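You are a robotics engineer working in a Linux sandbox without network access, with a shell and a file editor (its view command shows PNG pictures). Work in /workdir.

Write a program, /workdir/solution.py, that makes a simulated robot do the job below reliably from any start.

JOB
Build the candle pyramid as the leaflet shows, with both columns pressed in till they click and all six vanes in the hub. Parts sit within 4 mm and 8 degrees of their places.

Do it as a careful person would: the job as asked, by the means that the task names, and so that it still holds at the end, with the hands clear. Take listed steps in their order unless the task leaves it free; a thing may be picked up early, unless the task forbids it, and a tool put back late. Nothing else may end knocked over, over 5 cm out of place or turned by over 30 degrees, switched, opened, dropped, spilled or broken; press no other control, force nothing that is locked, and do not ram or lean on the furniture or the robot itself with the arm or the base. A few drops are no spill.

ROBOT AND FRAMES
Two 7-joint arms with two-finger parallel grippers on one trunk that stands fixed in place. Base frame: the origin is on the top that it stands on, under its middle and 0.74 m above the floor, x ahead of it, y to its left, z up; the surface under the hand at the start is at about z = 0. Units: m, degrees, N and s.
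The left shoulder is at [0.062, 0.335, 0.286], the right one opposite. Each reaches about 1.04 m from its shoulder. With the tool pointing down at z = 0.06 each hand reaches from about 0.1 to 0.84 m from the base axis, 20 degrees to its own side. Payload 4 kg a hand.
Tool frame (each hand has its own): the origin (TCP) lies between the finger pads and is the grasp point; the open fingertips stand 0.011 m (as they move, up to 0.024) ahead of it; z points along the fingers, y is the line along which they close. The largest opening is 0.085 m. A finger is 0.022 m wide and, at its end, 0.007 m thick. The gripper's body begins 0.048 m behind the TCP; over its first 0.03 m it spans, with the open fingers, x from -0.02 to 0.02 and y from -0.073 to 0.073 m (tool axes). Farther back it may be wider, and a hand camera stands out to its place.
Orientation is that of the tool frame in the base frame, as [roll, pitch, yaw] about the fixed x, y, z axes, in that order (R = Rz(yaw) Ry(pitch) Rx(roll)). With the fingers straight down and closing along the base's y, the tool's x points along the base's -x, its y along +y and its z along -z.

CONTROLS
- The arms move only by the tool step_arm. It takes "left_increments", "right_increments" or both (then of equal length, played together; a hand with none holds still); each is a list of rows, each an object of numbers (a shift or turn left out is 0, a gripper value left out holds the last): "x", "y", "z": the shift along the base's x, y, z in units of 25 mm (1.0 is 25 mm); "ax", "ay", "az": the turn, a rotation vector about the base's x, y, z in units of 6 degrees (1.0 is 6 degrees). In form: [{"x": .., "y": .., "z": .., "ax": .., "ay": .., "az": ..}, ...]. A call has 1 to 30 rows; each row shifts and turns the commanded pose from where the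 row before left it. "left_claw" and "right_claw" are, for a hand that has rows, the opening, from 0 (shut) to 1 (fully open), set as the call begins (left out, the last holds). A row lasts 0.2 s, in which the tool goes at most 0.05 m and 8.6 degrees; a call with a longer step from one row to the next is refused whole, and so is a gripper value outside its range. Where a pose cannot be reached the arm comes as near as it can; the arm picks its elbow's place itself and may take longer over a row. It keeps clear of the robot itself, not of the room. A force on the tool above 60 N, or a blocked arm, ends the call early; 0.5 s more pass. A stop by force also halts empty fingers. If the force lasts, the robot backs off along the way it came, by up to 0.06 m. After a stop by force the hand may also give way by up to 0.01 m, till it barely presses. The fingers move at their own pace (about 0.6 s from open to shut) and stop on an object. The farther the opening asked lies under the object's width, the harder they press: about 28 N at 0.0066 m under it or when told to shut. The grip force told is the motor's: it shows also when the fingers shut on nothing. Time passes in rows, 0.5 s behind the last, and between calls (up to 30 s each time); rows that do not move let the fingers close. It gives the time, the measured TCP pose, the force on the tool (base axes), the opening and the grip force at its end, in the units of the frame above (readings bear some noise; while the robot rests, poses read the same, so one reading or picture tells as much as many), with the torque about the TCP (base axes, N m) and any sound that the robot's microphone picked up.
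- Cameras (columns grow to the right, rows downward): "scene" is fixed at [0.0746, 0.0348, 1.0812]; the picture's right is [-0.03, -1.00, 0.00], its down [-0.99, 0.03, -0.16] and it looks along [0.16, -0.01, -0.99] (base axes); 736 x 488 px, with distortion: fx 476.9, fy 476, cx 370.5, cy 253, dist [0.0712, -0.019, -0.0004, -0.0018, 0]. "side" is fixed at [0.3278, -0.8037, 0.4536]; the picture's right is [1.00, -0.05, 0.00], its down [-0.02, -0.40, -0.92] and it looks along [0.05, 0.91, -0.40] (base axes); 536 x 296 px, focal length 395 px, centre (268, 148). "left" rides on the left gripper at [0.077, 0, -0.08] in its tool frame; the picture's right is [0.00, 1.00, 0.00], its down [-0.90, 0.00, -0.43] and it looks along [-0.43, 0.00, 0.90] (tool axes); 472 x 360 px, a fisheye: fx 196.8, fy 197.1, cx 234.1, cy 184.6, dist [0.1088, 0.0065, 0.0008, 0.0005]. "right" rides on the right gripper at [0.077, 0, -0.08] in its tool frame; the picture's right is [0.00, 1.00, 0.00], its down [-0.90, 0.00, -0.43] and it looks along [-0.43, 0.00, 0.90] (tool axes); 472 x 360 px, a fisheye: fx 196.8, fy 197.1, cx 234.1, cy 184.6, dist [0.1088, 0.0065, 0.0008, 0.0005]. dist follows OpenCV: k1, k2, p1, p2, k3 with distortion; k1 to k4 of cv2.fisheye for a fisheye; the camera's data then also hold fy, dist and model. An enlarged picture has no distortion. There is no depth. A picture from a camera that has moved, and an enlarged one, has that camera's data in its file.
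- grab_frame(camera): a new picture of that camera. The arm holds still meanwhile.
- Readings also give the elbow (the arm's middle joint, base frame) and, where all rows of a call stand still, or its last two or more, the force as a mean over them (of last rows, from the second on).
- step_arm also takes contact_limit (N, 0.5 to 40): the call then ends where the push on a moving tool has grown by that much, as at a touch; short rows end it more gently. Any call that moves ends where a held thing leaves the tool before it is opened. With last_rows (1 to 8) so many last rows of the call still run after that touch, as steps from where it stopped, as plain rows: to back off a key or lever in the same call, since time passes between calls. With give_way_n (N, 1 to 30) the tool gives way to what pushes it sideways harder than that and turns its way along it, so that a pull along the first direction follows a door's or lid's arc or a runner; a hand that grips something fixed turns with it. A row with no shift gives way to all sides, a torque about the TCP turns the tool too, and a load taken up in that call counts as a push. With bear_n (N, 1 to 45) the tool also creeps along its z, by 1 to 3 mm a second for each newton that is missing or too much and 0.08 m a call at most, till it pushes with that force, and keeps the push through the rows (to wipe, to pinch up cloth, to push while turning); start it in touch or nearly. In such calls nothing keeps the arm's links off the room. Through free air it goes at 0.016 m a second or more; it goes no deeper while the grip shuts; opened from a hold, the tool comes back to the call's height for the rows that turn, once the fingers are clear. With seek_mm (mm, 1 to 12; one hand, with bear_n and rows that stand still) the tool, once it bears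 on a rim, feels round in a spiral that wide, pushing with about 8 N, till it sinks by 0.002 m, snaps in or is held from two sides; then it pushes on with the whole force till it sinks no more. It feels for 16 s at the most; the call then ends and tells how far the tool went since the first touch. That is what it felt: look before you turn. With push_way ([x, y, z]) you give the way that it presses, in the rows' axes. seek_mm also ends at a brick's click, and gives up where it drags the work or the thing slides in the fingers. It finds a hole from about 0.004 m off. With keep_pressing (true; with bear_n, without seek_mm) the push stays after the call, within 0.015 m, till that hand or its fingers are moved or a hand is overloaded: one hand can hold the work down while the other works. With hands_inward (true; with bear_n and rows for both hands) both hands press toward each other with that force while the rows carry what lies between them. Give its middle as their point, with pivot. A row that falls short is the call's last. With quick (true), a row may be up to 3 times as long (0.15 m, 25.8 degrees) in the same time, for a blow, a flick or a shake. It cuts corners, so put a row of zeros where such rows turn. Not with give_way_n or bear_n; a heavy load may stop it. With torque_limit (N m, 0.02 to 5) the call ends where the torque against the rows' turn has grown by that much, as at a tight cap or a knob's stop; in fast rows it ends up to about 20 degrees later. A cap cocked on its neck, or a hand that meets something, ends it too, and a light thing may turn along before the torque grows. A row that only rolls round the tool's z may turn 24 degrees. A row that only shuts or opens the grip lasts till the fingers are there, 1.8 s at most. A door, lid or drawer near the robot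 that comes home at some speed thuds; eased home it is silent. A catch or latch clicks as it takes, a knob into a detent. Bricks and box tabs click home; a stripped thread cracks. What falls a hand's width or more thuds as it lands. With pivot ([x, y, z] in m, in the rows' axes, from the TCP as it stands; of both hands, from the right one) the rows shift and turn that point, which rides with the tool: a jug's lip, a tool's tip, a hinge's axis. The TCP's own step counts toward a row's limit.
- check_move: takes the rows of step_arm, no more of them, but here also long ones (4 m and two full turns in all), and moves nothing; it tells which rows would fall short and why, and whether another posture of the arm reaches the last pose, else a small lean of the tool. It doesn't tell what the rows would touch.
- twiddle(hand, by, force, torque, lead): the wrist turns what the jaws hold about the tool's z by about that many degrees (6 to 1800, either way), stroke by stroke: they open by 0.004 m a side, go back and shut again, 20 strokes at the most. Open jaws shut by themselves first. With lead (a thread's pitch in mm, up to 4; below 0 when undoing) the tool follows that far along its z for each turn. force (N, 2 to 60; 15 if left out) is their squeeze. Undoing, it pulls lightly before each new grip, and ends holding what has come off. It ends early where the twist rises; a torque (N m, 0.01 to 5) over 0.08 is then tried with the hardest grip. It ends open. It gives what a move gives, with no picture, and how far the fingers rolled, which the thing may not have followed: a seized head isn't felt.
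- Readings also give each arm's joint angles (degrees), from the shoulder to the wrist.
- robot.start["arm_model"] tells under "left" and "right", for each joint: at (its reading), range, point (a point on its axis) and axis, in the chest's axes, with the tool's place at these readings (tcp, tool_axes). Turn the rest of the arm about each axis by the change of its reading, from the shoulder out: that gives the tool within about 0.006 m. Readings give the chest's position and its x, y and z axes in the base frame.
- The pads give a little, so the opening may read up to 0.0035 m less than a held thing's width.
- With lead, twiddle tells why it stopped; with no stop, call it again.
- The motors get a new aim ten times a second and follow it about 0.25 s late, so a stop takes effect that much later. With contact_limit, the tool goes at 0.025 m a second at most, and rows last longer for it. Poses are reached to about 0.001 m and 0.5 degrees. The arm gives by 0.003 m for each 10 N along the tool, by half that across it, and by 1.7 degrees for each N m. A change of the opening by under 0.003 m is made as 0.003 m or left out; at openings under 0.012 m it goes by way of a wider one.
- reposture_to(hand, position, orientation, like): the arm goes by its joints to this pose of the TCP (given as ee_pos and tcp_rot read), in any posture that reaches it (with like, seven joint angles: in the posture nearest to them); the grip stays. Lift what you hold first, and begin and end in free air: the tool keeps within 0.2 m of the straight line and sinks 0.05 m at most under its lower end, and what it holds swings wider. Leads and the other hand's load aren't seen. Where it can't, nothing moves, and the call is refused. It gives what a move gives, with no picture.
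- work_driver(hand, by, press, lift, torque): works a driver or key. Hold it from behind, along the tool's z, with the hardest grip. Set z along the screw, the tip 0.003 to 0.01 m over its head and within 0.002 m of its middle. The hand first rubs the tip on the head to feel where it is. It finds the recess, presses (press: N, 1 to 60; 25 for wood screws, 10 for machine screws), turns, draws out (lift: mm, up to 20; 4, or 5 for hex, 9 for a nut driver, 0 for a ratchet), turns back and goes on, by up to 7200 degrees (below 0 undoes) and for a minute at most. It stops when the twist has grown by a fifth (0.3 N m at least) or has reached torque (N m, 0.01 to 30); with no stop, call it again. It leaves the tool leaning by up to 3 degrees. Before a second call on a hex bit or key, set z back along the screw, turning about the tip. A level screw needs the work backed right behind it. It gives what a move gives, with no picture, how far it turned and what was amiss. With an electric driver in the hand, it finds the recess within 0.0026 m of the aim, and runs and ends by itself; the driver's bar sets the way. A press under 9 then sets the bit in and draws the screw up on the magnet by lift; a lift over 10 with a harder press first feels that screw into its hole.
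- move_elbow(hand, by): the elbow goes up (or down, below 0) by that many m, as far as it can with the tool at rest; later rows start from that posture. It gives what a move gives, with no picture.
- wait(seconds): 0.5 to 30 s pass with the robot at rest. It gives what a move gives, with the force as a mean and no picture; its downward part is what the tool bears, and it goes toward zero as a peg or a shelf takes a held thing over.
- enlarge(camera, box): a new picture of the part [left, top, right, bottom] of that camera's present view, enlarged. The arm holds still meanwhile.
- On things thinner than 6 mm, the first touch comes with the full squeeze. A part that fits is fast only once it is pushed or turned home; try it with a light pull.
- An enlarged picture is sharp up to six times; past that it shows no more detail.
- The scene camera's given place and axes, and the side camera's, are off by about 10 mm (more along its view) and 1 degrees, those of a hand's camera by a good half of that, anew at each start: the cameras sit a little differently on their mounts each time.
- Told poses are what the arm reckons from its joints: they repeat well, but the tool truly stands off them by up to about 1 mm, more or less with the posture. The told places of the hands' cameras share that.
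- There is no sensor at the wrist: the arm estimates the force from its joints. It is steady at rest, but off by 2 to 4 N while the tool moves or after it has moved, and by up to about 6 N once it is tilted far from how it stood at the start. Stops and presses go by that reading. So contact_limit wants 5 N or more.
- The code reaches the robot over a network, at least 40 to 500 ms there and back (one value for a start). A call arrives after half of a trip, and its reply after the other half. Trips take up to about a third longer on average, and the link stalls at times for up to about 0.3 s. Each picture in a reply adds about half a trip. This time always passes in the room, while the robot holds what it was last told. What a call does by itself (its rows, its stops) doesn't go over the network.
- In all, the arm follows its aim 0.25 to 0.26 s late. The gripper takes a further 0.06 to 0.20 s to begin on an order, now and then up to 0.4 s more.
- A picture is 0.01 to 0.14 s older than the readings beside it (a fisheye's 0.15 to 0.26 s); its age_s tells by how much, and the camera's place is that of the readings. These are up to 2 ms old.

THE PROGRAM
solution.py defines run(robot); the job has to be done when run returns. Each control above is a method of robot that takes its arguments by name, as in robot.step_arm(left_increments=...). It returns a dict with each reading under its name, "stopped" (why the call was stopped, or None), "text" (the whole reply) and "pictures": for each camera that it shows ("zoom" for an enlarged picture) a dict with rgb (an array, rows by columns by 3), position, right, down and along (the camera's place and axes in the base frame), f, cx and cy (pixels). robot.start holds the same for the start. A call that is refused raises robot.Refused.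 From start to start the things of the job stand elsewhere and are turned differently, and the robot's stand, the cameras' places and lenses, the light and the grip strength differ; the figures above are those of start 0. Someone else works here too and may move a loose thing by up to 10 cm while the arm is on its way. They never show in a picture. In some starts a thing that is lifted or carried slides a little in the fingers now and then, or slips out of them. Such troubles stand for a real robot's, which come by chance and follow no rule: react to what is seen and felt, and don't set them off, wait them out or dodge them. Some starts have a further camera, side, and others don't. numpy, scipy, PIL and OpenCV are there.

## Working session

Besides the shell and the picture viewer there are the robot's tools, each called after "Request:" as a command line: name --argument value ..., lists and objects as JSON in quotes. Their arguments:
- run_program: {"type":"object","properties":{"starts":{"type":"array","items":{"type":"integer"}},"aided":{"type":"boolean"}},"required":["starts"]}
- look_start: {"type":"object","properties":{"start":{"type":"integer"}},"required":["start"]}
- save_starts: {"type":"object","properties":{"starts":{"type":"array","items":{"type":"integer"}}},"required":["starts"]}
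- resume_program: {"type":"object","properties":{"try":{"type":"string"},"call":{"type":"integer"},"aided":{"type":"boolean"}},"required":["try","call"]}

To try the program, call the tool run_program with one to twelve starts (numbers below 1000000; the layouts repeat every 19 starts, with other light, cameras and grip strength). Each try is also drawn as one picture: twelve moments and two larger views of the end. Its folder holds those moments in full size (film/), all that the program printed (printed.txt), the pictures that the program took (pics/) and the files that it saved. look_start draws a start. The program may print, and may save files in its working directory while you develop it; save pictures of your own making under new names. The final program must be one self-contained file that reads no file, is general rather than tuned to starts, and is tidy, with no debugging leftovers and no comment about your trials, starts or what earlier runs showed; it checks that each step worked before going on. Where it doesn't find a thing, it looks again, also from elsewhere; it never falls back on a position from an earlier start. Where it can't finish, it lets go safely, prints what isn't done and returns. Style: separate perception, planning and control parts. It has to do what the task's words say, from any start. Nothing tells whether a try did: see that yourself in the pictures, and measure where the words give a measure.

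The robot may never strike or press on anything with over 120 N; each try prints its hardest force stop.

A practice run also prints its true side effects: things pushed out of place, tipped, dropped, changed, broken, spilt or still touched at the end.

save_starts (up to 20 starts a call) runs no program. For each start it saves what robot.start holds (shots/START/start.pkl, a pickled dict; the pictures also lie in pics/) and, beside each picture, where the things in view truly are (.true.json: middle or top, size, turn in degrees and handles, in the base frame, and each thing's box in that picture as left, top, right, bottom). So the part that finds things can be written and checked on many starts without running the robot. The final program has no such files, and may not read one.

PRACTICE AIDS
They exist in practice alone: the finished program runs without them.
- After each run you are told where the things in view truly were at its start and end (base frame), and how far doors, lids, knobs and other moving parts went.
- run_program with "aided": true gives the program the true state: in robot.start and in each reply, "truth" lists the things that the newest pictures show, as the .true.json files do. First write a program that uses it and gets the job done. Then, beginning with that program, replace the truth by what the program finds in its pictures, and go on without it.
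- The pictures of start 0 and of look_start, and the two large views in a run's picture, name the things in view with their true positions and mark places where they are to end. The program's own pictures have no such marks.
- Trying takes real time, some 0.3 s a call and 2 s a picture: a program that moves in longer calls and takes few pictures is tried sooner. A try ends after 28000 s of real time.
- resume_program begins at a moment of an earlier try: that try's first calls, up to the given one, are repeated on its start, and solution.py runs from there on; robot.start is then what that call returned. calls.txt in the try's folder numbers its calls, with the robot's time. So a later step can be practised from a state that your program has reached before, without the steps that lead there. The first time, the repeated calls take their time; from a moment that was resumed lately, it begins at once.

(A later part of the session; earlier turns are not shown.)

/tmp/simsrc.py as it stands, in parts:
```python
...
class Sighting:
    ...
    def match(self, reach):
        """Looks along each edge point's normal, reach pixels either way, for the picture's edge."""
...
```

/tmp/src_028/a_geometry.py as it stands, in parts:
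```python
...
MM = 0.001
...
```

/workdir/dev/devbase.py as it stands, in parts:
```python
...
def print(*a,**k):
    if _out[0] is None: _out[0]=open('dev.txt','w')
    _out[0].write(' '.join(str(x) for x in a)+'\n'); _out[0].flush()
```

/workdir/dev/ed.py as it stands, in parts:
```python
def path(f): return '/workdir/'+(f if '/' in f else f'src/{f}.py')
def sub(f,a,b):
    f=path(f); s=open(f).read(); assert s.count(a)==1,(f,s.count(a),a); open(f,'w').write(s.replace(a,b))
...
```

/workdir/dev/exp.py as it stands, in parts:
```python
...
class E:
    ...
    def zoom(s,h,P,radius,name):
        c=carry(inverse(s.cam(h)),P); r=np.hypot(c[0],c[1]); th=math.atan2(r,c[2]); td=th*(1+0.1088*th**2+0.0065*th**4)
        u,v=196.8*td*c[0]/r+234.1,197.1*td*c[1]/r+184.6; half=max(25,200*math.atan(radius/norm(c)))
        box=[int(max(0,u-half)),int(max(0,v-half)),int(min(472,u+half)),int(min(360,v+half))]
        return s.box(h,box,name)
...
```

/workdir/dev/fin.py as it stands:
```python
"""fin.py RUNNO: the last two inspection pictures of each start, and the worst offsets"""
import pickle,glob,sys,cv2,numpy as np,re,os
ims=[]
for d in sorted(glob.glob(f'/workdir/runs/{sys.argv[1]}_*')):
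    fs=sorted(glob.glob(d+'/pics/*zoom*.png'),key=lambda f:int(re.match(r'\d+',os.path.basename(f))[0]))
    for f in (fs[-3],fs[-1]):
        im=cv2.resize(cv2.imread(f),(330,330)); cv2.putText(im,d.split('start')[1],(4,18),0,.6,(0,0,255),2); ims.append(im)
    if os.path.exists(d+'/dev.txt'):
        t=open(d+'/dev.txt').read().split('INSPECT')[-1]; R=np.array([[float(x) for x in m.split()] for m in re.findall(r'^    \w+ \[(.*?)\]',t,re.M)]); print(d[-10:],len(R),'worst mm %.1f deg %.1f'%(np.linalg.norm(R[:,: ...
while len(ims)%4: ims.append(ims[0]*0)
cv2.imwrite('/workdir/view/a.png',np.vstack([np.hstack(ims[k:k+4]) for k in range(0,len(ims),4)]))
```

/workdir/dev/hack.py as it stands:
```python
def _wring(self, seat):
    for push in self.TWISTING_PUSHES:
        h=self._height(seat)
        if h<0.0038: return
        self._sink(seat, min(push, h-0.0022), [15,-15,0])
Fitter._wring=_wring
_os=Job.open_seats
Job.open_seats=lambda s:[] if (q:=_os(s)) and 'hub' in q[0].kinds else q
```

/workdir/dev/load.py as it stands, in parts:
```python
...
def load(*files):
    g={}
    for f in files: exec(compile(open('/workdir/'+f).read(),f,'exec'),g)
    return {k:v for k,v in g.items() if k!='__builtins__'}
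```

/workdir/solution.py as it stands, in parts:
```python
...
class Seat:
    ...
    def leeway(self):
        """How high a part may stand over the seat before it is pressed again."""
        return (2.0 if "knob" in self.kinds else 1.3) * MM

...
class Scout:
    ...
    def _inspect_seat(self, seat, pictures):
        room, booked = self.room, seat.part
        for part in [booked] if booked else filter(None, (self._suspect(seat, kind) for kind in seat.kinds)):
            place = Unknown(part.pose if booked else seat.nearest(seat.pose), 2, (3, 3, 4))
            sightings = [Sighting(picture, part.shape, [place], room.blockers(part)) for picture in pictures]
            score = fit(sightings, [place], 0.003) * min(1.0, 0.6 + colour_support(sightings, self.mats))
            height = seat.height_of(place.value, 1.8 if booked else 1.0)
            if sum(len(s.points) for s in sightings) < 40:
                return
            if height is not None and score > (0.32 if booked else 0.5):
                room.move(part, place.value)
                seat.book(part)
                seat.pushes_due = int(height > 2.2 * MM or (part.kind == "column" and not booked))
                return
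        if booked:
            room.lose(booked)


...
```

```bash
cd /workdir/dev; cat > /tmp/e.py <<'EOF'
from ed import *
sub('h_grasp','return (2.0 if "knob" in self.kinds else 1.3) * MM','return (2.5 if "knob" in self.kinds else 1.3) * MM')
sub('k_scout','int(height > 2.2 * MM or (part.kind','int(height > max(seat.leeway, 2.2 * MM) or (part.kind')
EOF
PYTHONPATH=.:$PYTHONPATH python3 /tmp/e.py; rm hack.py; cd ..; python3 dev/build.py; diff solution.py /tmp/final_031.py; cat src/a_geometry.py | head -60; cat src/i_control.py src/j_mover.py
```

```text
3116 lines
1646c1646
<         return (2.5 if "knob" in self.kinds else 1.3) * MM
---
>         return 0.003 if "knob" in self.kinds else 1.3 * MM
"""Builds the candle pyramid of the leaflet with a two-armed robot.

The file has these parts, in this order: geometry, the shapes of the kit, perception, planning, control, the job.
Lengths are in metres and angles in degrees, unless a name or a docstring says otherwise.
"""
import collections
import contextlib
import functools
import heapq
import itertools
import math
import re
from dataclasses import dataclass, replace

import cv2
import numpy as np
from scipy import ndimage
from scipy.spatial import ConvexHull, cKDTree
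from scipy.spatial.transform import Rotation

# ======================================================================================================================
# Geometry
# ======================================================================================================================

MM = 0.001
X, Y, Z = np.eye(3)
HANDS = ("left", "right")


def unit(v):
    v = np.asarray(v, float)
    return v / np.maximum(np.linalg.norm(v, axis=-1, keepdims=True), 1e-12)


def norm(v):
    return np.linalg.norm(v, axis=-1)


def wrap(angle, period=360.0):
    return (angle + period / 2) % period - period / 2


def heading(v):
    return math.degrees(math.atan2(v[1], v[0]))


def angle_between(a, b):
    return math.degrees(math.acos(np.clip(unit(a) @ unit(b), -1, 1)))


def turn(axis, angle):
    """The rotation matrix about an axis."""
    x, y, z = unit(axis)
    c, s = math.cos(math.radians(angle)), math.sin(math.radians(angle))
    k = np.array([[0, -z, y], [z, 0, -x], [-y, x, 0]])
    return np.eye(3) + s * k + (1 - c) * k @ k


def turn_onto(a, b):
    """The least rotation that takes direction a to direction b."""


# ======================================================================================================================
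# Control 1: the robot's calls
# ======================================================================================================================

class Setback(Exception):
    """A step didn't work out; it may be tried anew."""


class Refusal(Setback):
    """The robot wouldn't carry out a call."""


class Rig:
    """The two arms and their cameras. An aim is the pose that an arm was last told to keep."""

    def __init__(self, robot):
        start = robot.start
        self.robot, self.readings = robot, dict(start)
        self.arms = {hand: Arm(start["arm_model"][hand], np.array(start["chest position"])) for hand in HANDS}
        self.lenses = {hand: inverse(MOUNT) for hand in HANDS}
        self.offsets = {hand: np.zeros(3) for hand in HANDS}
        self.aims = {hand: self.tool(hand) for hand in HANDS}
        self.clicks = 0

    def call(self, name, **arguments):
        try:
            reply = getattr(self.robot, name)(**arguments)
        except self.robot.Refused as refusal:
            raise Refusal(f"{name} was refused: {refusal}") from refusal
        self.readings.update(reply)
        self.clicks += bool(re.search("heard:.*(snap|click)", reply["text"]))
        return reply

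    def tool(self, hand):
        rot = Rotation.from_euler("xyz", self.readings[hand + "_tcp_rot"], degrees=True).as_matrix()
        return pose(self.readings[hand + "_ee_pos"] + self.offsets[hand], rot)

    def joints(self, hand):
        return np.array(self.readings[hand + "_joint angles"], float)

    def opening(self, hand):
        return float(np.clip(self.readings[hand + "_opening"], 0, WIDEST))

    def camera(self, hand, tool=None):
        return (self.tool(hand) if tool is None else tool) @ inverse(self.lenses[hand])

    @staticmethod
    def _rows(start, end, step):
        """Rows for a straight move that begins and ends gently; step is the longest shift of a row."""
        shift, twist = end[:3, 3] - start[:3, 3], rotation_vector(end[:3, :3] @ start[:3, :3].T)
        length = max(norm(shift) / step, norm(twist) / min(8.0, 2 + 180 * step))
        if length < 1e-3:
            return []
        for count in itertools.count(1):
            shares = np.minimum(np.minimum(np.arange(count) + 1, count - np.arange(count)) / 2.5, 1)
            if shares.sum() >= length:
                whole = np.concatenate([shift / 0.025, twist / 6])
                return [dict(zip(("x", "y", "z", "ax", "ay", "az"), (share * whole).tolist()))
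                        for share in shares / shares.sum()]

    def _play(self, hand, stops, step, **options):
        poses = [self.aims[hand], *stops]
        rows = [row for a, b in zip(poses, poses[1:]) for row in self._rows(a, b, step)] + [{}]
        for first in range(0, len(rows), 30):
            stopped = self.call("step_arm", **{hand + "_increments": rows[first:first + 30]}, **options)["stopped"]
            if stopped:
                self.aims[hand] = self.tool(hand)
                return stopped
        self.aims[hand] = poses[-1]
        return None

    def _off(self, hand, goal, distance, angle):
        miss = difference(goal, self.tool(hand))
        return norm(miss[:3]) > distance or math.degrees(norm(miss[3:])) > angle

    def glide(self, hand, stops, step=0.04, opening=None, **options):
        """Moves in straight lines through some tool poses; gives the reason if the move was stopped.

        The arm scatters round its aim, so a single reading mends the aim only in part.
        """
        if opening is not None:
            options[hand + "_claw"] = float(np.clip(opening / WIDEST, 0, 1))
        stopped = self._play(hand, stops, step, **options)
        if stops:
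            share = 1.0 if self._off(hand, self.aims[hand], 1.5 * MM, 1.0) else 0.35
            self.aims[hand] = between(self.aims[hand], self.tool(hand), share)
        return stopped

    def settle(self, hand, goal, step=0.012, within=MM):
        """Goes to a pose nearby, again and again till it is hit well enough."""
        for _ in range(3):
            stopped = self.glide(hand, [goal], step)
            if stopped:
                raise Setback(f"the {hand} hand was stopped: {stopped}")
            if not self._off(hand, goal, within, 1.0):
                return
        if self._off(hand, goal, within + 0.002, 3.0):
            raise Setback(f"the {hand} hand fell short")

    def press(self, hand, *goals):
        """Aims at poses that the tool may not reach, which makes the arm push, and lets off where the tool got to."""
        self._play(hand, goals, 0.0012)
        lag = (self.tool(hand)[2, 3] - self.aims[hand][2, 3]) * Z
        if lag[2] > 0.6 * MM:
            self._play(hand, [shifted(self.aims[hand], lag)], 0.003)

    def set_fingers(self, hand, opening):
        self.glide(hand, [], opening=opening)
        return self.opening(hand)

    def take_route(self, hand, steps, step=0.04):
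        """Follows the steps of a route and checks that the tool got there; where it is stopped, it goes back a little."""
        for straight, group in itertools.groupby(steps, lambda s: s.ndim == 2):
            for stops in [list(group)] if straight else group:
                if straight:
                    trail = [self.tool(hand), *line(self.tool(hand), *stops)]
                    stopped = self.glide(hand, stops, step)
                else:
                    trail = [self.arms[hand].tool(joints) for joints in np.linspace(self.joints(hand), stops, 40)]
                    stopped = self._reposture(hand, trail[-1], stops)
                if stopped:
                    reached = np.argmin([norm(difference(tool, self.tool(hand)) * np.repeat([1, 0.2], 3)) for tool in trail])
                    self.glide(hand, [trail[max(0, reached - 6)]], 0.02)
                if stopped or self._off(hand, trail[-1], 0.006, 3.0):
                    raise Setback(f"the {hand} hand didn't arrive: {stopped or 'it fell short'}")

    def _reposture(self, hand, goal, joints):
        angles = Rotation.from_matrix(goal[:3, :3]).as_euler("xyz", degrees=True)
        reply = self.call("reposture_to", hand=hand, position=goal[:3, 3].tolist(), orientation=angles.tolist(),
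                          like=joints.tolist())
        self.aims[hand] = self.tool(hand)
        return reply["stopped"]

    def picture(self, hand, box, shift=0.25, twist=0.04):
        """An enlarged picture; its camera may be off by about that shift in mm and that twist."""
        data = self.call("enlarge", camera=hand, box=[int(round(side)) for side in box])["pictures"]["zoom"]
        chain = [Unknown(np.eye(4), shift, twist), self.lenses[hand], inverse(self.tool(hand))]
        return Picture(data, chain, hand, self.cover(hand))

    def wide_pictures(self):
        """The data of new pictures from the scene camera and from both hands as they stand."""
        return [self.call("grab_frame", camera="scene")["pictures"]["scene"],
                *(self.call("enlarge", camera=hand, box=[70, 0, 400, 250])["pictures"]["zoom"] for hand in HANDS)]

    def cover(self, hand):
        """The parts of the robot that may stand in the view of a hand's camera, as (shape, pose)."""
        other = other_hand(hand)
        return [(gripper_shape(self.opening(hand), False), self.tool(hand)), (MAST, np.eye(4)),
                (gripper_shape(self.opening(other)), self.tool(other)),
                *((BALL, pose(at)) for at in self.arms[other].balls(self.joints(other))),
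                *((PILLAR, pose(arm.shoulder * [1, 1, 0])) for arm in self.arms.values())]

    def picture_of(self, hand, points, margin, **doubt):
        """An enlarged picture that shows some points with a margin round them."""
        seen = carry(inverse(self.camera(hand)), points)
        pixels = fisheye_pixels(seen)
        pad = margin * FISHEYE["focal"][0] / norm(seen).min()
        middle = np.clip((pixels.min(0) + pixels.max(0)) / 2, 60, FISHEYE["size"] - 50)
        half = np.clip((pixels.max(0) - pixels.min(0)) / 2 + pad, 36, 125)
        half = np.maximum(half, 0.75 * half.max())
        low, high = np.maximum(middle - half, [30, 0]), np.minimum(middle + half, FISHEYE["size"] - [30, 0])
        return self.picture(hand, [*low, *high], **doubt)


# ======================================================================================================================
# Control 2: moving the hands about
# ======================================================================================================================

class Mover:
    """Brings the hands to poses by planned routes, and points their cameras.

    A load is what a hand holds, as points in its tool's frame. A claim is the tool poses that it is about to go to.
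    """

    def __init__(self, rig, room):
        self.rig, self.room = rig, room
        self.loads, self.claims = {hand: None for hand in HANDS}, {hand: [] for hand in HANDS}
        self.failures = collections.Counter()

    def _cloud(self, hand, tool, joints):
        """An arm with its hand and load, as clouds."""
        load = self.loads[hand]
        return [(self.rig.arms[hand].balls(joints), Arm.GIRTHS + np.minimum(0.007 * np.arange(len(Arm.GIRTHS)), 0.02)),
                (carry(tool, gripper_shape(self.rig.opening(hand)).skin), 0.012),
                *([] if load is None else [(carry(tool, load), 0.005)])]

    def body(self, hand):
        """An arm where it is and where it is about to be, as clouds."""
        rig, clouds = self.rig, []
        for tool in [rig.tool(hand), *self.claims[hand]]:
            path = rig.arms[hand].follow(rig.joints(hand), line(rig.tool(hand), tool))
            clouds += self._cloud(hand, tool, rig.joints(hand) if path is None else path[-1])
        return clouds

    def space(self, hand, but=(), alone=False):
        """What a hand has to keep clear of, leaving out some things; alone leaves out the other arm."""
        clouds = self.room.clouds(*but) + [arm.foot for arm in self.rig.arms.values()]
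        clouds += [] if alone else self.body(other_hand(hand))
        return Space(self.rig.arms[hand], self.rig.joints(hand), clouds, self.room.limits())

    def planner(self, *but):
        return Planner({hand: self.space(hand, but, alone=True) for hand in HANDS}, self.failures)

    def _try_route(self, hand, stops, opening=0.0):
        """Goes to the first stop if a route is found; where the robot refuses one, the next lies higher."""
        space, alone, load = self.space(hand), self.space(hand, alone=True), self.loads[hand]
        span = max(self.rig.opening(hand), opening)
        if any(space.hand_gap(stop, span) < min(0.01, alone.hand_gap(stop, span)) for stop in stops):
            return False
        floor = min(0.025 + max((t.corners[:, 2].max() for t in self.room.things if t.state == LOOSE), default=0), 0.22)
        for _ in range(3):
            route = space.route(stops, span, load, floor)
            if not route:
                break
            with contextlib.suppress(Refusal):
                self.rig.take_route(hand, route, 0.04 if load is None else 0.028)
                return True
            space, floor = self.space(hand), max(floor + 0.05, self.rig.tool(hand)[2, 3] + 0.03)
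        return False

    def go(self, hand, stops, opening=0.0):
        """Goes to the first stop, so that the others can be reached from there; whether there was a way.

        If there is none at first, the other arm makes way, and then this one starts anew from its own side.
        """
        if self._try_route(hand, stops, opening):
            return True
        posture, _ = self.space(hand, alone=True).posture(stops)
        if posture is None:
            return False
        wanted = [cloud for stop in stops for cloud in self._cloud(hand, stop, posture)]
        return any(self.park(*how) and self._try_route(hand, stops, opening) for how in ((other_hand(hand), wanted), (hand,)))

    def park(self, hand, wanted=()):
        """Takes a hand up and out to its own side, well clear of the other arm and of some clouds that it wants."""
        side, space = heading(self.rig.tool(hand)[:3, 0]), self.space(hand)
        later = Space(space.arm, space.joints, [*wanted, *self.body(other_hand(hand))], space.walls)
        across = (0.16, 0.24, 0.12) if hand == "left" else (1.15, 1.05, 1.25)
        tools = [pose(self.room.spot(back, left, height), hand_turn(way)) for left in across
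                 for back in (0.33, 0.42, 0.24) for height in (0.36, 0.48) for way in (side, 0, 180, 90, -90)]

        def rest_of_cost(tool):
            posture, cost = space.posture([tool])
            if posture is None or space.hand_gap(tool, WIDEST) < 0.025:
                return math.inf
            return cost + 3000 * (0.08 - later.hand_gap(tool, WIDEST) - later.arm_gap(posture))

        ways = cheapest_first(((0.1 * abs(wrap(heading(t[:3, 0]) - side)) + 100 * t[2, 3], t) for t in tools), rest_of_cost)
        return any(self._try_route(hand, [tool]) for _, tool in itertools.islice(ways, 0, 12, 2))

    def within_reach(self, hand):
        """A quick test of whether a hand can stand at a tool pose."""
        space, opening = self.space(hand), self.rig.opening(hand)
        return lambda tool: space.arm.postures(tool) is not None and space.hand_gap(tool, opening) > 0.025

    def aim(self, hand, target, views):
        """Points a camera at a target from the best that can be reached of some (heading, elevation, distance, cost).

        The other arm makes way if it must, unless it holds something.
        """
        for _ in range(2):
            space, fits, failed = self.space(hand), self.within_reach(hand), []
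            for _, tool in cheapest_first(((cost, view_pose(target, *view)) for *view, cost in views),
                                          lambda t: 0.7 * space.posture([t])[1] if fits(t) else math.inf):
                if len(failed) < 7 and all(norm(tool[:3, 3] - place) > 0.07 for place in failed):
                    if self._try_route(hand, [tool]):
                        return True
                    failed.append(tool[:3, 3])
            if self.loads[other_hand(hand)] is not None or not self.park(other_hand(hand)):
                break
        return False
```

Request:
run_program --starts '[84,86,89,90,92,93,94]'

```text
start 84: the program ran to its end; ended at 1480 s after 815 calls; force stops 0; side effects: none; picture: runs/033_start84/film.png
truly, at the start (base frame, m): round pyramid base middle [0.282, 0.055, 0.015], turned -90.0 degrees; red column knob middle [0.165, -0.205, 0.009], turned 104.0 degrees; red column knob middle [0.136, -0.339, 0.009], turned 53.0 degrees; white turntable middle [0.098, -0.123, 0.095], turned -75.0 degrees; small toadstool middle [0.419, 0.05, 0.028], turned 107.0 degrees; small fir tree middle [0.358, -0.303, 0.027], turned -62.0 degrees; small fir tree middle [0.186, -0.155, 0.027], turned 0.0 degrees; red candle middle [0.336, -0.193, 0.034], turned -87.0 degrees; red candle middle [0.338, -0.248, 0.034], turned -87.0 degrees; red candle middle [0.396, -0.19, 0.034], turned -87.0 degrees; red candle middle [0.398, -0.245, 0.034], turned -87.0 degrees; cross bar middle [0.43, 0.048, 0.005], turned -88.0 degrees; red vane hub middle [0.11, -0.02, 0.011], turned -72.0 degrees; wooden vane middle [0.254, 0.436, 0.006], turned 70.0 degrees; wooden vane middle [0.039, 0.115, 0.007], turned -134.0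 degrees; wooden vane middle [0.494, 0.401, 0.006], turned -91.0 degrees
truly, at the end (base frame, m): round pyramid base middle [0.282, 0.056, 0.015], turned -89.0 degrees; red column knob middle [0.282, 0.12, 0.16], turned 70.0 degrees; red column knob middle [0.283, -0.008, 0.16], turned 50.0 degrees; white turntable middle [0.282, 0.056, 0.099], turned 150.0 degrees; small toadstool middle [0.295, 0.078, 0.044], turned -67.0 degrees; small fir tree middle [0.258, 0.056, 0.053], turned 23.0 degrees; small fir tree middle [0.295, 0.035, 0.053], turned -143.0 degrees; red candle middle [0.229, 0.011, 0.046], turned -24.0 degrees; red candle middle [0.335, 0.102, 0.046], turned -38.0 degrees; red candle middle [0.337, 0.012, 0.046], turned 142.0 degrees; red candle middle [0.228, 0.101, 0.046], turned 120.0 degrees; cross bar middle [0.282, 0.056, 0.146], turned -89.0 degrees; red vane hub middle [0.282, 0.056, 0.189], turned -19.0 degrees; wooden vane middle [0.339, 0.037, 0.2], turned -19.0 degrees; wooden vane middle [0.294, -0.003, 0.2], turned -79.0 degrees; wooden vane middle [0.327, 0.096, 0.2], turned 41.0 degrees
Setback: the vane isn't where it was.
The pyramid is built.

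start 86: the program ran to its end; ended at 2202 s after 1144 calls; force stops 0; side effects: none; picture: runs/033_start86/film.png
truly, at the start (base frame, m): round pyramid base middle [0.337, 0.031, 0.015], turned -93.0 degrees; red column knob middle [0.26, -0.369, 0.009], turned -127.0 degrees; red column knob middle [0.081, -0.214, 0.009], turned -161.0 degrees; white turntable middle [0.591, -0.203, 0.095], turned -131.0 degrees; small toadstool middle [0.306, -0.357, 0.018], turned 5.0 degrees; small fir tree middle [0.156, -0.272, 0.027], turned -56.0 degrees; small fir tree middle [0.225, -0.193, 0.027], turned -177.0 degrees; red candle middle [0.369, -0.246, 0.034], turned -87.0 degrees; red candle middle [0.372, -0.301, 0.034], turned -87.0 degrees; red candle middle [0.429, -0.243, 0.034], turned -87.0 degrees; red candle middle [0.432, -0.298, 0.034], turned -87.0 degrees; cross bar middle [0.481, 0.036, 0.005], turned 80.0 degrees; red vane hub middle [0.106, -0.043, 0.011], turned 81.0 degrees; wooden vane middle [0.183, -0.079, 0.006], turned -98.0 degrees; wooden vane middle [0.475, 0.341, 0.006], turned -168.0 degrees; wooden vane middle [0.37, 0.329, 0.011], turned -100.0 degrees
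truly, at the end (base frame, m): round pyramid base middle [0.337, 0.031, 0.015], turned -93.0 degrees; red column knob middle [0.341, 0.095, 0.16], turned 138.0 degrees; red column knob middle [0.334, -0.033, 0.16], turned -161.0 degrees; white turntable middle [0.337, 0.031, 0.099], turned -34.0 degrees; small toadstool middle [0.362, 0.03, 0.044], turned 57.0 degrees; small fir tree middle [0.326, 0.054, 0.053], turned -13.0 degrees; small fir tree middle [0.323, 0.011, 0.052], turned 24.0 degrees; red candle middle [0.388, -0.016, 0.046], turned -60.0 degrees; red candle middle [0.281, -0.01, 0.046], turned 124.0 degrees; red candle middle [0.393, 0.073, 0.046], turned -15.0 degrees; red candle middle [0.287, 0.079, 0.046], turned -42.0 degrees; cross bar middle [0.337, 0.031, 0.146], turned 87.0 degrees; red vane hub middle [0.337, 0.031, 0.189], turned 116.0 degrees; wooden vane middle [0.363, -0.023, 0.2], turned -64.0 degrees; wooden vane middle [0.277, 0.035, 0.2], turned 176.0 degrees; wooden vane middle [0.371, 0.081, 0.2], turned 56.0 degrees
Setback: the bar isn't in the fingers.
Setback: the bar didn't go in.
Setback: the vane isn't where it was.
Setback: the vane isn't where it was.
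Setback: no vane could be taken.
The pyramid is built.

start 89: the program ran to its end; ended at 1635 s after 838 calls; force stops 0; side effects: none; picture: runs/033_start89/film.png
truly, at the start (base frame, m): round pyramid base middle [0.342, 0.007, 0.015], turned -87.0 degrees; red column knob middle [0.157, -0.24, 0.009], turned -37.0 degrees; red column knob middle [0.286, -0.375, 0.009], turned 116.0 degrees; white turntable middle [0.546, -0.223, 0.095], turned 6.0 degrees; small toadstool middle [0.515, -0.067, 0.018], turned 81.0 degrees; small fir tree middle [0.341, -0.376, 0.027], turned 118.0 degrees; small fir tree middle [0.422, -0.066, 0.008], turned 174.0 degrees; red candle middle [0.384, -0.245, 0.034], turned -90.0 degrees; red candle middle [0.383, -0.3, 0.034], turned -90.0 degrees; red candle middle [0.444, -0.245, 0.034], turned -90.0 degrees; red candle middle [0.443, -0.3, 0.034], turned -90.0 degrees; cross bar middle [0.466, 0.027, 0.005], turned 89.0 degrees; red vane hub middle [0.195, 0.034, 0.011], turned 12.0 degrees; wooden vane middle [0.21, 0.362, 0.007], turned 79.0 degrees; wooden vane middle [0.094, 0.145, 0.007], turned -143.0 degrees; wooden vane middle [0.342, 0.303, 0.021], turned 90.0 degrees
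truly, at the end (base frame, m): round pyramid base middle [0.342, 0.007, 0.015], turned -88.0 degrees; red column knob middle [0.344, -0.056, 0.16], turned -24.0 degrees; red column knob middle [0.34, 0.072, 0.16], turned 12.0 degrees; white turntable middle [0.342, 0.007, 0.099], turned -87.0 degrees; small toadstool middle [0.354, 0.029, 0.044], turned -6.0 degrees; small fir tree middle [0.356, -0.014, 0.053], turned 8.0 degrees; small fir tree middle [0.318, 0.006, 0.053], turned -145.0 degrees; red candle middle [0.398, -0.036, 0.046], turned -154.0 degrees; red candle middle [0.29, -0.039, 0.046], turned 121.0 degrees; red candle middle [0.395, 0.054, 0.046], turned -14.0 degrees; red candle middle [0.287, 0.051, 0.046], turned -30.0 degrees; cross bar middle [0.342, 0.008, 0.146], turned 91.0 degrees; red vane hub middle [0.342, 0.007, 0.189], turned -25.0 degrees; wooden vane middle [0.347, -0.053, 0.2], turned -85.0 degrees; wooden vane middle [0.337, 0.067, 0.2], turned 95.0 degrees; wooden vane middle [0.392, 0.042, 0.2], turned 35.0 degrees
The pyramid is built.

start 90: the program ran to its end; ended at 2130 s after 1071 calls; force stops 0; side effects: none; picture: runs/033_start90/film.png
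truly, at the start (base frame, m): round pyramid base middle [0.332, -0.095, 0.015], turned -90.0 degrees; red column knob middle [0.178, -0.377, 0.009], turned 104.0 degrees; red column knob middle [0.471, -0.168, 0.009], turned -41.0 degrees; white turntable middle [0.469, -0.249, 0.099], turned -85.0 degrees; small toadstool middle [0.21, -0.424, 0.018], turned -103.0 degrees; small fir tree middle [0.391, -0.466, 0.027], turned 164.0 degrees; small fir tree middle [0.27, -0.264, 0.027], turned 7.0 degrees; red candle middle [0.416, -0.352, 0.034], turned -85.0 degrees; red candle middle [0.42, -0.407, 0.034], turned -85.0 degrees; red candle middle [0.475, -0.347, 0.034], turned -85.0 degrees; red candle middle [0.48, -0.402, 0.034], turned -85.0 degrees; cross bar middle [0.462, -0.041, 0.005], turned 92.0 degrees; red vane hub middle [0.078, -0.141, 0.011], turned 38.0 degrees; wooden vane middle [0.272, 0.202, 0.021], turned 90.0 degrees; wooden vane middle [0.186, 0.143, 0.006], turned -98.0 degrees; wooden vane middle [0.342, 0.202, 0.021], turned 90.0 degrees
truly, at the end (base frame, m): round pyramid base middle [0.332, -0.094, 0.015], turned -94.0 degrees; red column knob middle [0.336, -0.03, 0.161], turned 97.0 degrees; red column knob middle [0.328, -0.158, 0.161], turned -56.0 degrees; white turntable middle [0.332, -0.094, 0.099], turned -154.0 degrees; small toadstool middle [0.321, -0.072, 0.044], turned 41.0 degrees; small fir tree middle [0.357, -0.096, 0.053], turned 76.0 degrees; small fir tree middle [0.318, -0.115, 0.053], turned -116.0 degrees; red candle middle [0.389, -0.052, 0.046], turned -28.0 degrees; red candle middle [0.281, -0.046, 0.046], turned 105.0 degrees; red candle middle [0.383, -0.142, 0.046], turned -44.0 degrees; red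 candle middle [0.276, -0.136, 0.046], turned 47.0 degrees; cross bar middle [0.332, -0.094, 0.146], turned 86.0 degrees; red vane hub middle [0.332, -0.094, 0.189], turned 77.0 degrees; wooden vane middle [0.274, -0.112, 0.2], turned -163.0 degrees; wooden vane middle [0.318, -0.153, 0.2], turned -103.0 degrees; wooden vane middle [0.389, -0.076, 0.2], turned 17.0 degrees
Setback: no vane could be taken.
Setback: the vane isn't where it was.
Setback: the vane can't be brought to its place as it is held.
Setback: the vane isn't where it was.
The pyramid is built.

start 92: the program ran to its end; ended at 3244 s after 1652 calls; force stops 1, the hardest at 60 N; side effects: none; picture: runs/033_start92/film.png
truly, at the start (base frame, m): round pyramid base middle [0.282, -0.045, 0.015], turned -90.0 degrees; red column knob middle [0.111, -0.253, 0.009], turned -173.0 degrees; red column knob middle [0.149, -0.3, 0.009], turned 88.0 degrees; white turntable middle [0.403, -0.204, 0.099], turned -89.0 degrees; small toadstool middle [0.268, -0.403, 0.018], turned -112.0 degrees; small fir tree middle [0.486, -0.026, 0.018], turned 173.0 degrees; small fir tree middle [0.194, -0.25, 0.027], turned -145.0 degrees; red candle middle [0.342, -0.303, 0.034], turned -89.0 degrees; red candle middle [0.343, -0.358, 0.034], turned -89.0 degrees; red candle middle [0.402, -0.302, 0.034], turned -89.0 degrees; red candle middle [0.403, -0.357, 0.034], turned -89.0 degrees; cross bar middle [0.453, -0.044, 0.005], turned -83.0 degrees; red vane hub middle [0.066, -0.082, 0.011], turned -168.0 degrees; wooden vane middle [0.065, 0.197, 0.007], turned -157.0 degrees; wooden vane middle [0.107, 0.047, 0.007], turned -94.0 degrees; wooden vane middle [0.199, 0.104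, 0.007], turned -31.0 degrees
truly, at the end (base frame, m): round pyramid base middle [0.283, -0.045, 0.015], turned -90.0 degrees; red column knob middle [0.283, -0.109, 0.16], turned -159.0 degrees; red column knob middle [0.282, 0.019, 0.16], turned 68.0 degrees; white turntable middle [0.283, -0.045, 0.099], turned -90.0 degrees; small toadstool middle [0.295, -0.023, 0.044], turned 8.0 degrees; small fir tree middle [0.258, -0.045, 0.053], turned -159.0 degrees; small fir tree middle [0.295, -0.066, 0.053], turned 132.0 degrees; red candle middle [0.335, 0.0, 0.046], turned -29.0 degrees; red candle middle [0.229, 0.0, 0.046], turned 112.0 degrees; red candle middle [0.337, -0.089, 0.046], turned -34.0 degrees; red candle middle [0.229, -0.09, 0.046], turned 44.0 degrees; cross bar middle [0.283, -0.045, 0.146], turned -90.0 degrees; red vane hub middle [0.283, -0.044, 0.189], turned -105.0 degrees; wooden vane middle [0.267, -0.102, 0.2], turned -105.0 degrees; wooden vane middle [0.325, -0.087, 0.2], turned -45.0 degrees; wooden vane middle [0.241, -0.001, 0.2], turned 135.0 degrees
Setback: the right hand was stopped: stopped in row 7 (right hand): the held thing left the tool; the commanded pose is now the measured one.
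Setback: the fingers missed the vane.
Setback: the vane and its seat weren't seen well.
Setback: the vane isn't where it was.
Setback: no vane could be taken.
Setback: no vane could be taken.
Setback: no vane could be taken.
Setback: no vane could be taken.
Setback: the vane isn't where it was.
Setback: no vane could be taken.
Setback: no vane could be taken.
The pyramid is built.

start 93: the program ran to its end; ended at 1856 s after 891 calls; force stops 0; side effects: none; picture: runs/033_start93/film.png
truly, at the start (base frame, m): round pyramid base middle [0.334, 0.193, 0.015], turned -90.0 degrees; red column knob middle [0.402, -0.163, 0.009], turned 165.0 degrees; red column knob middle [0.218, 0.031, 0.009], turned 23.0 degrees; white turntable middle [0.548, -0.112, 0.095], turned 76.0 degrees; small toadstool middle [0.557, 0.004, 0.018], turned 105.0 degrees; small fir tree middle [0.149, -0.044, 0.027], turned 95.0 degrees; small fir tree middle [0.176, 0.141, 0.027], turned -128.0 degrees; red candle middle [0.392, -0.055, 0.034], turned -90.0 degrees; red candle middle [0.392, -0.11, 0.034], turned -90.0 degrees; red candle middle [0.452, -0.055, 0.034], turned -90.0 degrees; red candle middle [0.452, -0.11, 0.034], turned -90.0 degrees; cross bar middle [0.464, 0.19, 0.005], turned -92.0 degrees; red vane hub middle [0.157, -0.176, 0.011], turned 77.0 degrees; wooden vane middle [0.128, 0.473, 0.006], turned 145.0 degrees; wooden vane middle [0.171, 0.335, 0.006], turned -51.0 degrees; wooden vane middle [0.476, 0.475, 0.007], turned 80.0 degrees
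truly, at the end (base frame, m): round pyramid base middle [0.334, 0.195, 0.015], turned -90.0 degrees; red column knob middle [0.334, 0.259, 0.16], turned 126.0 degrees; red column knob middle [0.334, 0.131, 0.16], turned 67.0 degrees; white turntable middle [0.334, 0.194, 0.099], turned -32.0 degrees; small toadstool middle [0.321, 0.173, 0.044], turned 154.0 degrees; small fir tree middle [0.358, 0.194, 0.053], turned 80.0 degrees; small fir tree middle [0.322, 0.216, 0.053], turned 52.0 degrees; red candle middle [0.387, 0.149, 0.046], turned -58.0 degrees; red candle middle [0.28, 0.15, 0.046], turned 137.0 degrees; red candle middle [0.388, 0.24, 0.046], turned -14.0 degrees; red candle middle [0.28, 0.24, 0.046], turned -14.0 degrees; cross bar middle [0.334, 0.195, 0.146], turned -90.0 degrees; red vane hub middle [0.334, 0.194, 0.189], turned 52.0 degrees; wooden vane middle [0.394, 0.186, 0.2], turned -8.0 degrees; wooden vane middle [0.371, 0.242, 0.2], turned 52.0 degrees; wooden vane middle [0.311, 0.25, 0.2], turned 112.0 degrees
The pyramid is built.

start 94: the program ran to its end; ended at 2055 s after 932 calls; force stops 0; side effects: none; picture: runs/033_start94/film.png
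truly, at the start (base frame, m): round pyramid base middle [0.326, -0.002, 0.015], turned -97.0 degrees; red column knob middle [0.181, -0.322, 0.009], turned -169.0 degrees; red column knob middle [0.155, -0.192, 0.009], turned 99.0 degrees; white turntable middle [0.541, -0.202, 0.095], turned 117.0 degrees; small toadstool middle [0.386, -0.365, 0.018], turned 110.0 degrees; small fir tree middle [0.528, -0.085, 0.008], turned 142.0 degrees; small fir tree middle [0.502, -0.322, 0.027], turned -141.0 degrees; red candle middle [0.392, -0.255, 0.034], turned -90.0 degrees; red candle middle [0.392, -0.31, 0.034], turned -90.0 degrees; red candle middle [0.452, -0.255, 0.034], turned -90.0 degrees; red candle middle [0.452, -0.31, 0.034], turned -90.0 degrees; cross bar middle [0.495, 0.034, 0.005], turned -78.0 degrees; red vane hub middle [0.17, 0.049, 0.011], turned 74.0 degrees; wooden vane middle [0.339, 0.158, 0.006], turned 133.0 degrees; wooden vane middle [0.351, 0.37, 0.007], turned 81.0 degrees; wooden vane middle [0.083, 0.191, 0.007], turned -154.0 degrees
truly, at the end (base frame, m): round pyramid base middle [0.327, -0.001, 0.015], turned -97.0 degrees; red column knob middle [0.335, 0.063, 0.16], turned -180.0 degrees; red column knob middle [0.319, -0.064, 0.16], turned 106.0 degrees; white turntable middle [0.326, -0.001, 0.099], turned -157.0 degrees; small toadstool middle [0.316, 0.022, 0.044], turned 131.0 degrees; small fir tree middle [0.351, -0.004, 0.053], turned -103.0 degrees; small fir tree middle [0.312, -0.021, 0.053], turned -71.0 degrees; red candle middle [0.375, -0.052, 0.046], turned -57.0 degrees; red candle middle [0.268, -0.039, 0.046], turned 111.0 degrees; red candle middle [0.386, 0.037, 0.046], turned -11.0 degrees; red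 candle middle [0.279, 0.051, 0.046], turned -57.0 degrees; cross bar middle [0.327, -0.001, 0.146], turned -97.0 degrees; red vane hub middle [0.326, -0.001, 0.189], turned 158.0 degrees; wooden vane middle [0.318, 0.059, 0.2], turned 98.0 degrees; wooden vane middle [0.374, 0.036, 0.2], turned 38.0 degrees; wooden vane middle [0.335, -0.061, 0.2], turned -82.0 degrees
Setback: the right hand didn't arrive: stopped in row 7 (right hand): the held thing left the tool; the commanded pose is now the measured one.
Setback: the vane isn't in the fingers.
Setback: the vane has turned in the fingers.
Setback: the vane has turned in the fingers.
The pyramid is built.
```

```bash
cd /workdir/dev; cp ../solution.py /tmp/final_033.py; diff ../solution.py ../runs/033_start92/solution.py && echo same; python3 fin.py 033; grep -v "step_arm$\|enlarge$\|reposture_to$" ../runs/033_start92/calls.txt | head; ls ../runs/033_start92/film
```

```text
same
00_0s.png
01_71s.png
02_178s.png
03_322s.png
04_495s.png
05_757s.png
06_1096s.png
07_1372s.png
08_1695s.png
09_2213s.png
10_2735s.png
11_3244s.png
```

View /workdir/view/a.png

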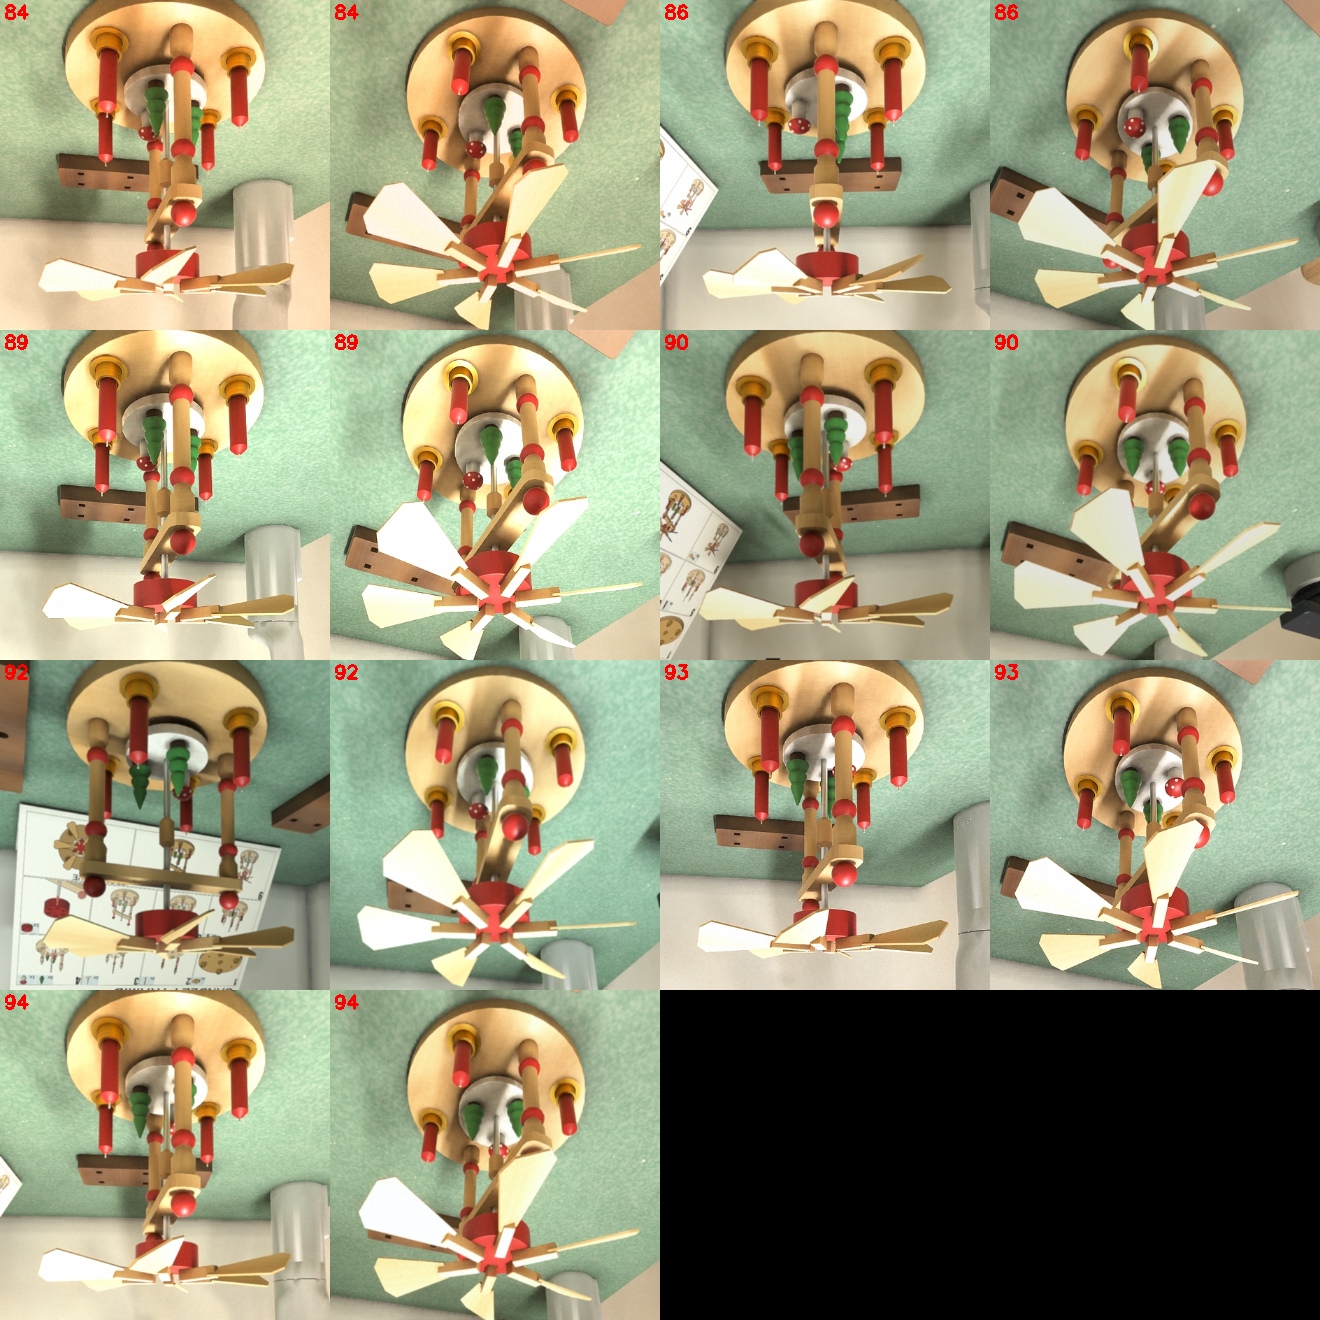

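View /workdir/runs/033_start92/film.png

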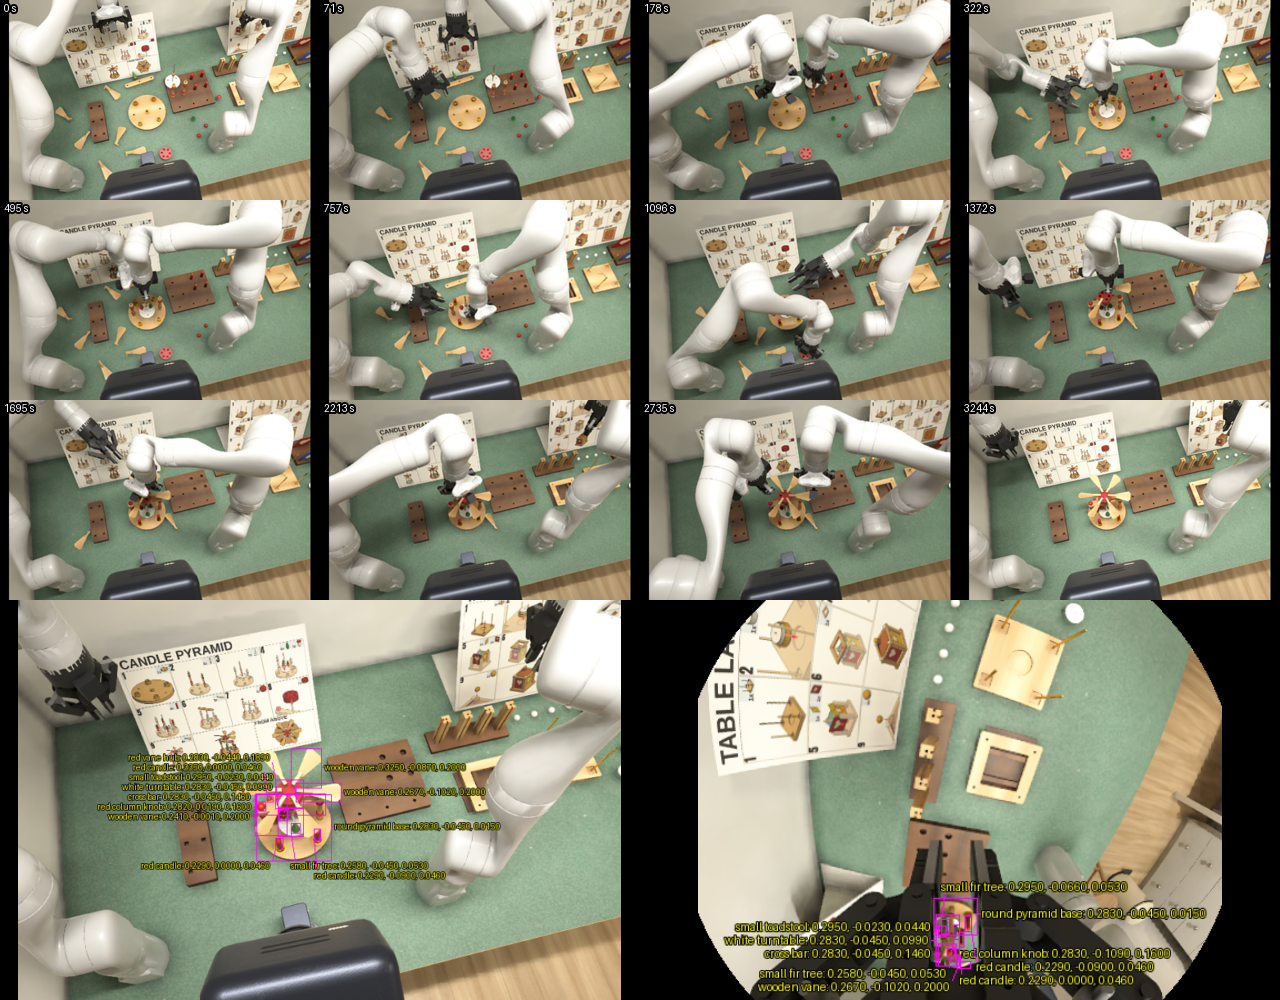

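```bash
cd /workdir/runs/033_start92; python3 - <<'EOF'
import json,glob,re,os,numpy as np,cv2
calls=[l.split() for l in open('calls.txt')]
en=[(int(c[0]),float(c[1])) for c in calls if c[3]=='enlarge']
fs=sorted(glob.glob('pics/*zoom.json'),key=lambda f:int(re.match(r'\d+',os.path.basename(f))[0]))
print(len(en),len(fs),json.load(open(fs[0])).keys())
ims=[]
for (c,t),f in zip(en,fs):
    if 1130<t<1480:
        im=cv2.resize(cv2.imread(f[:-4]+'png'),(170,150)); cv2.putText(im,'%d %.0fs'%(c,t),(3,13),0,.45,(0,0,255),1); ims.append(im)
print(len(ims))
while len(ims)%8: ims.append(ims[0]*0)
cv2.imwrite('/workdir/view/a.png',np.vstack([np.hstack(ims[k:k+8]) for k in range(0,len(ims),8)]))
EOF
```

```text
639 639 dict_keys(['position', 'right', 'down', 'along', 'f', 'cx', 'cy', 'age_s'])
42
```

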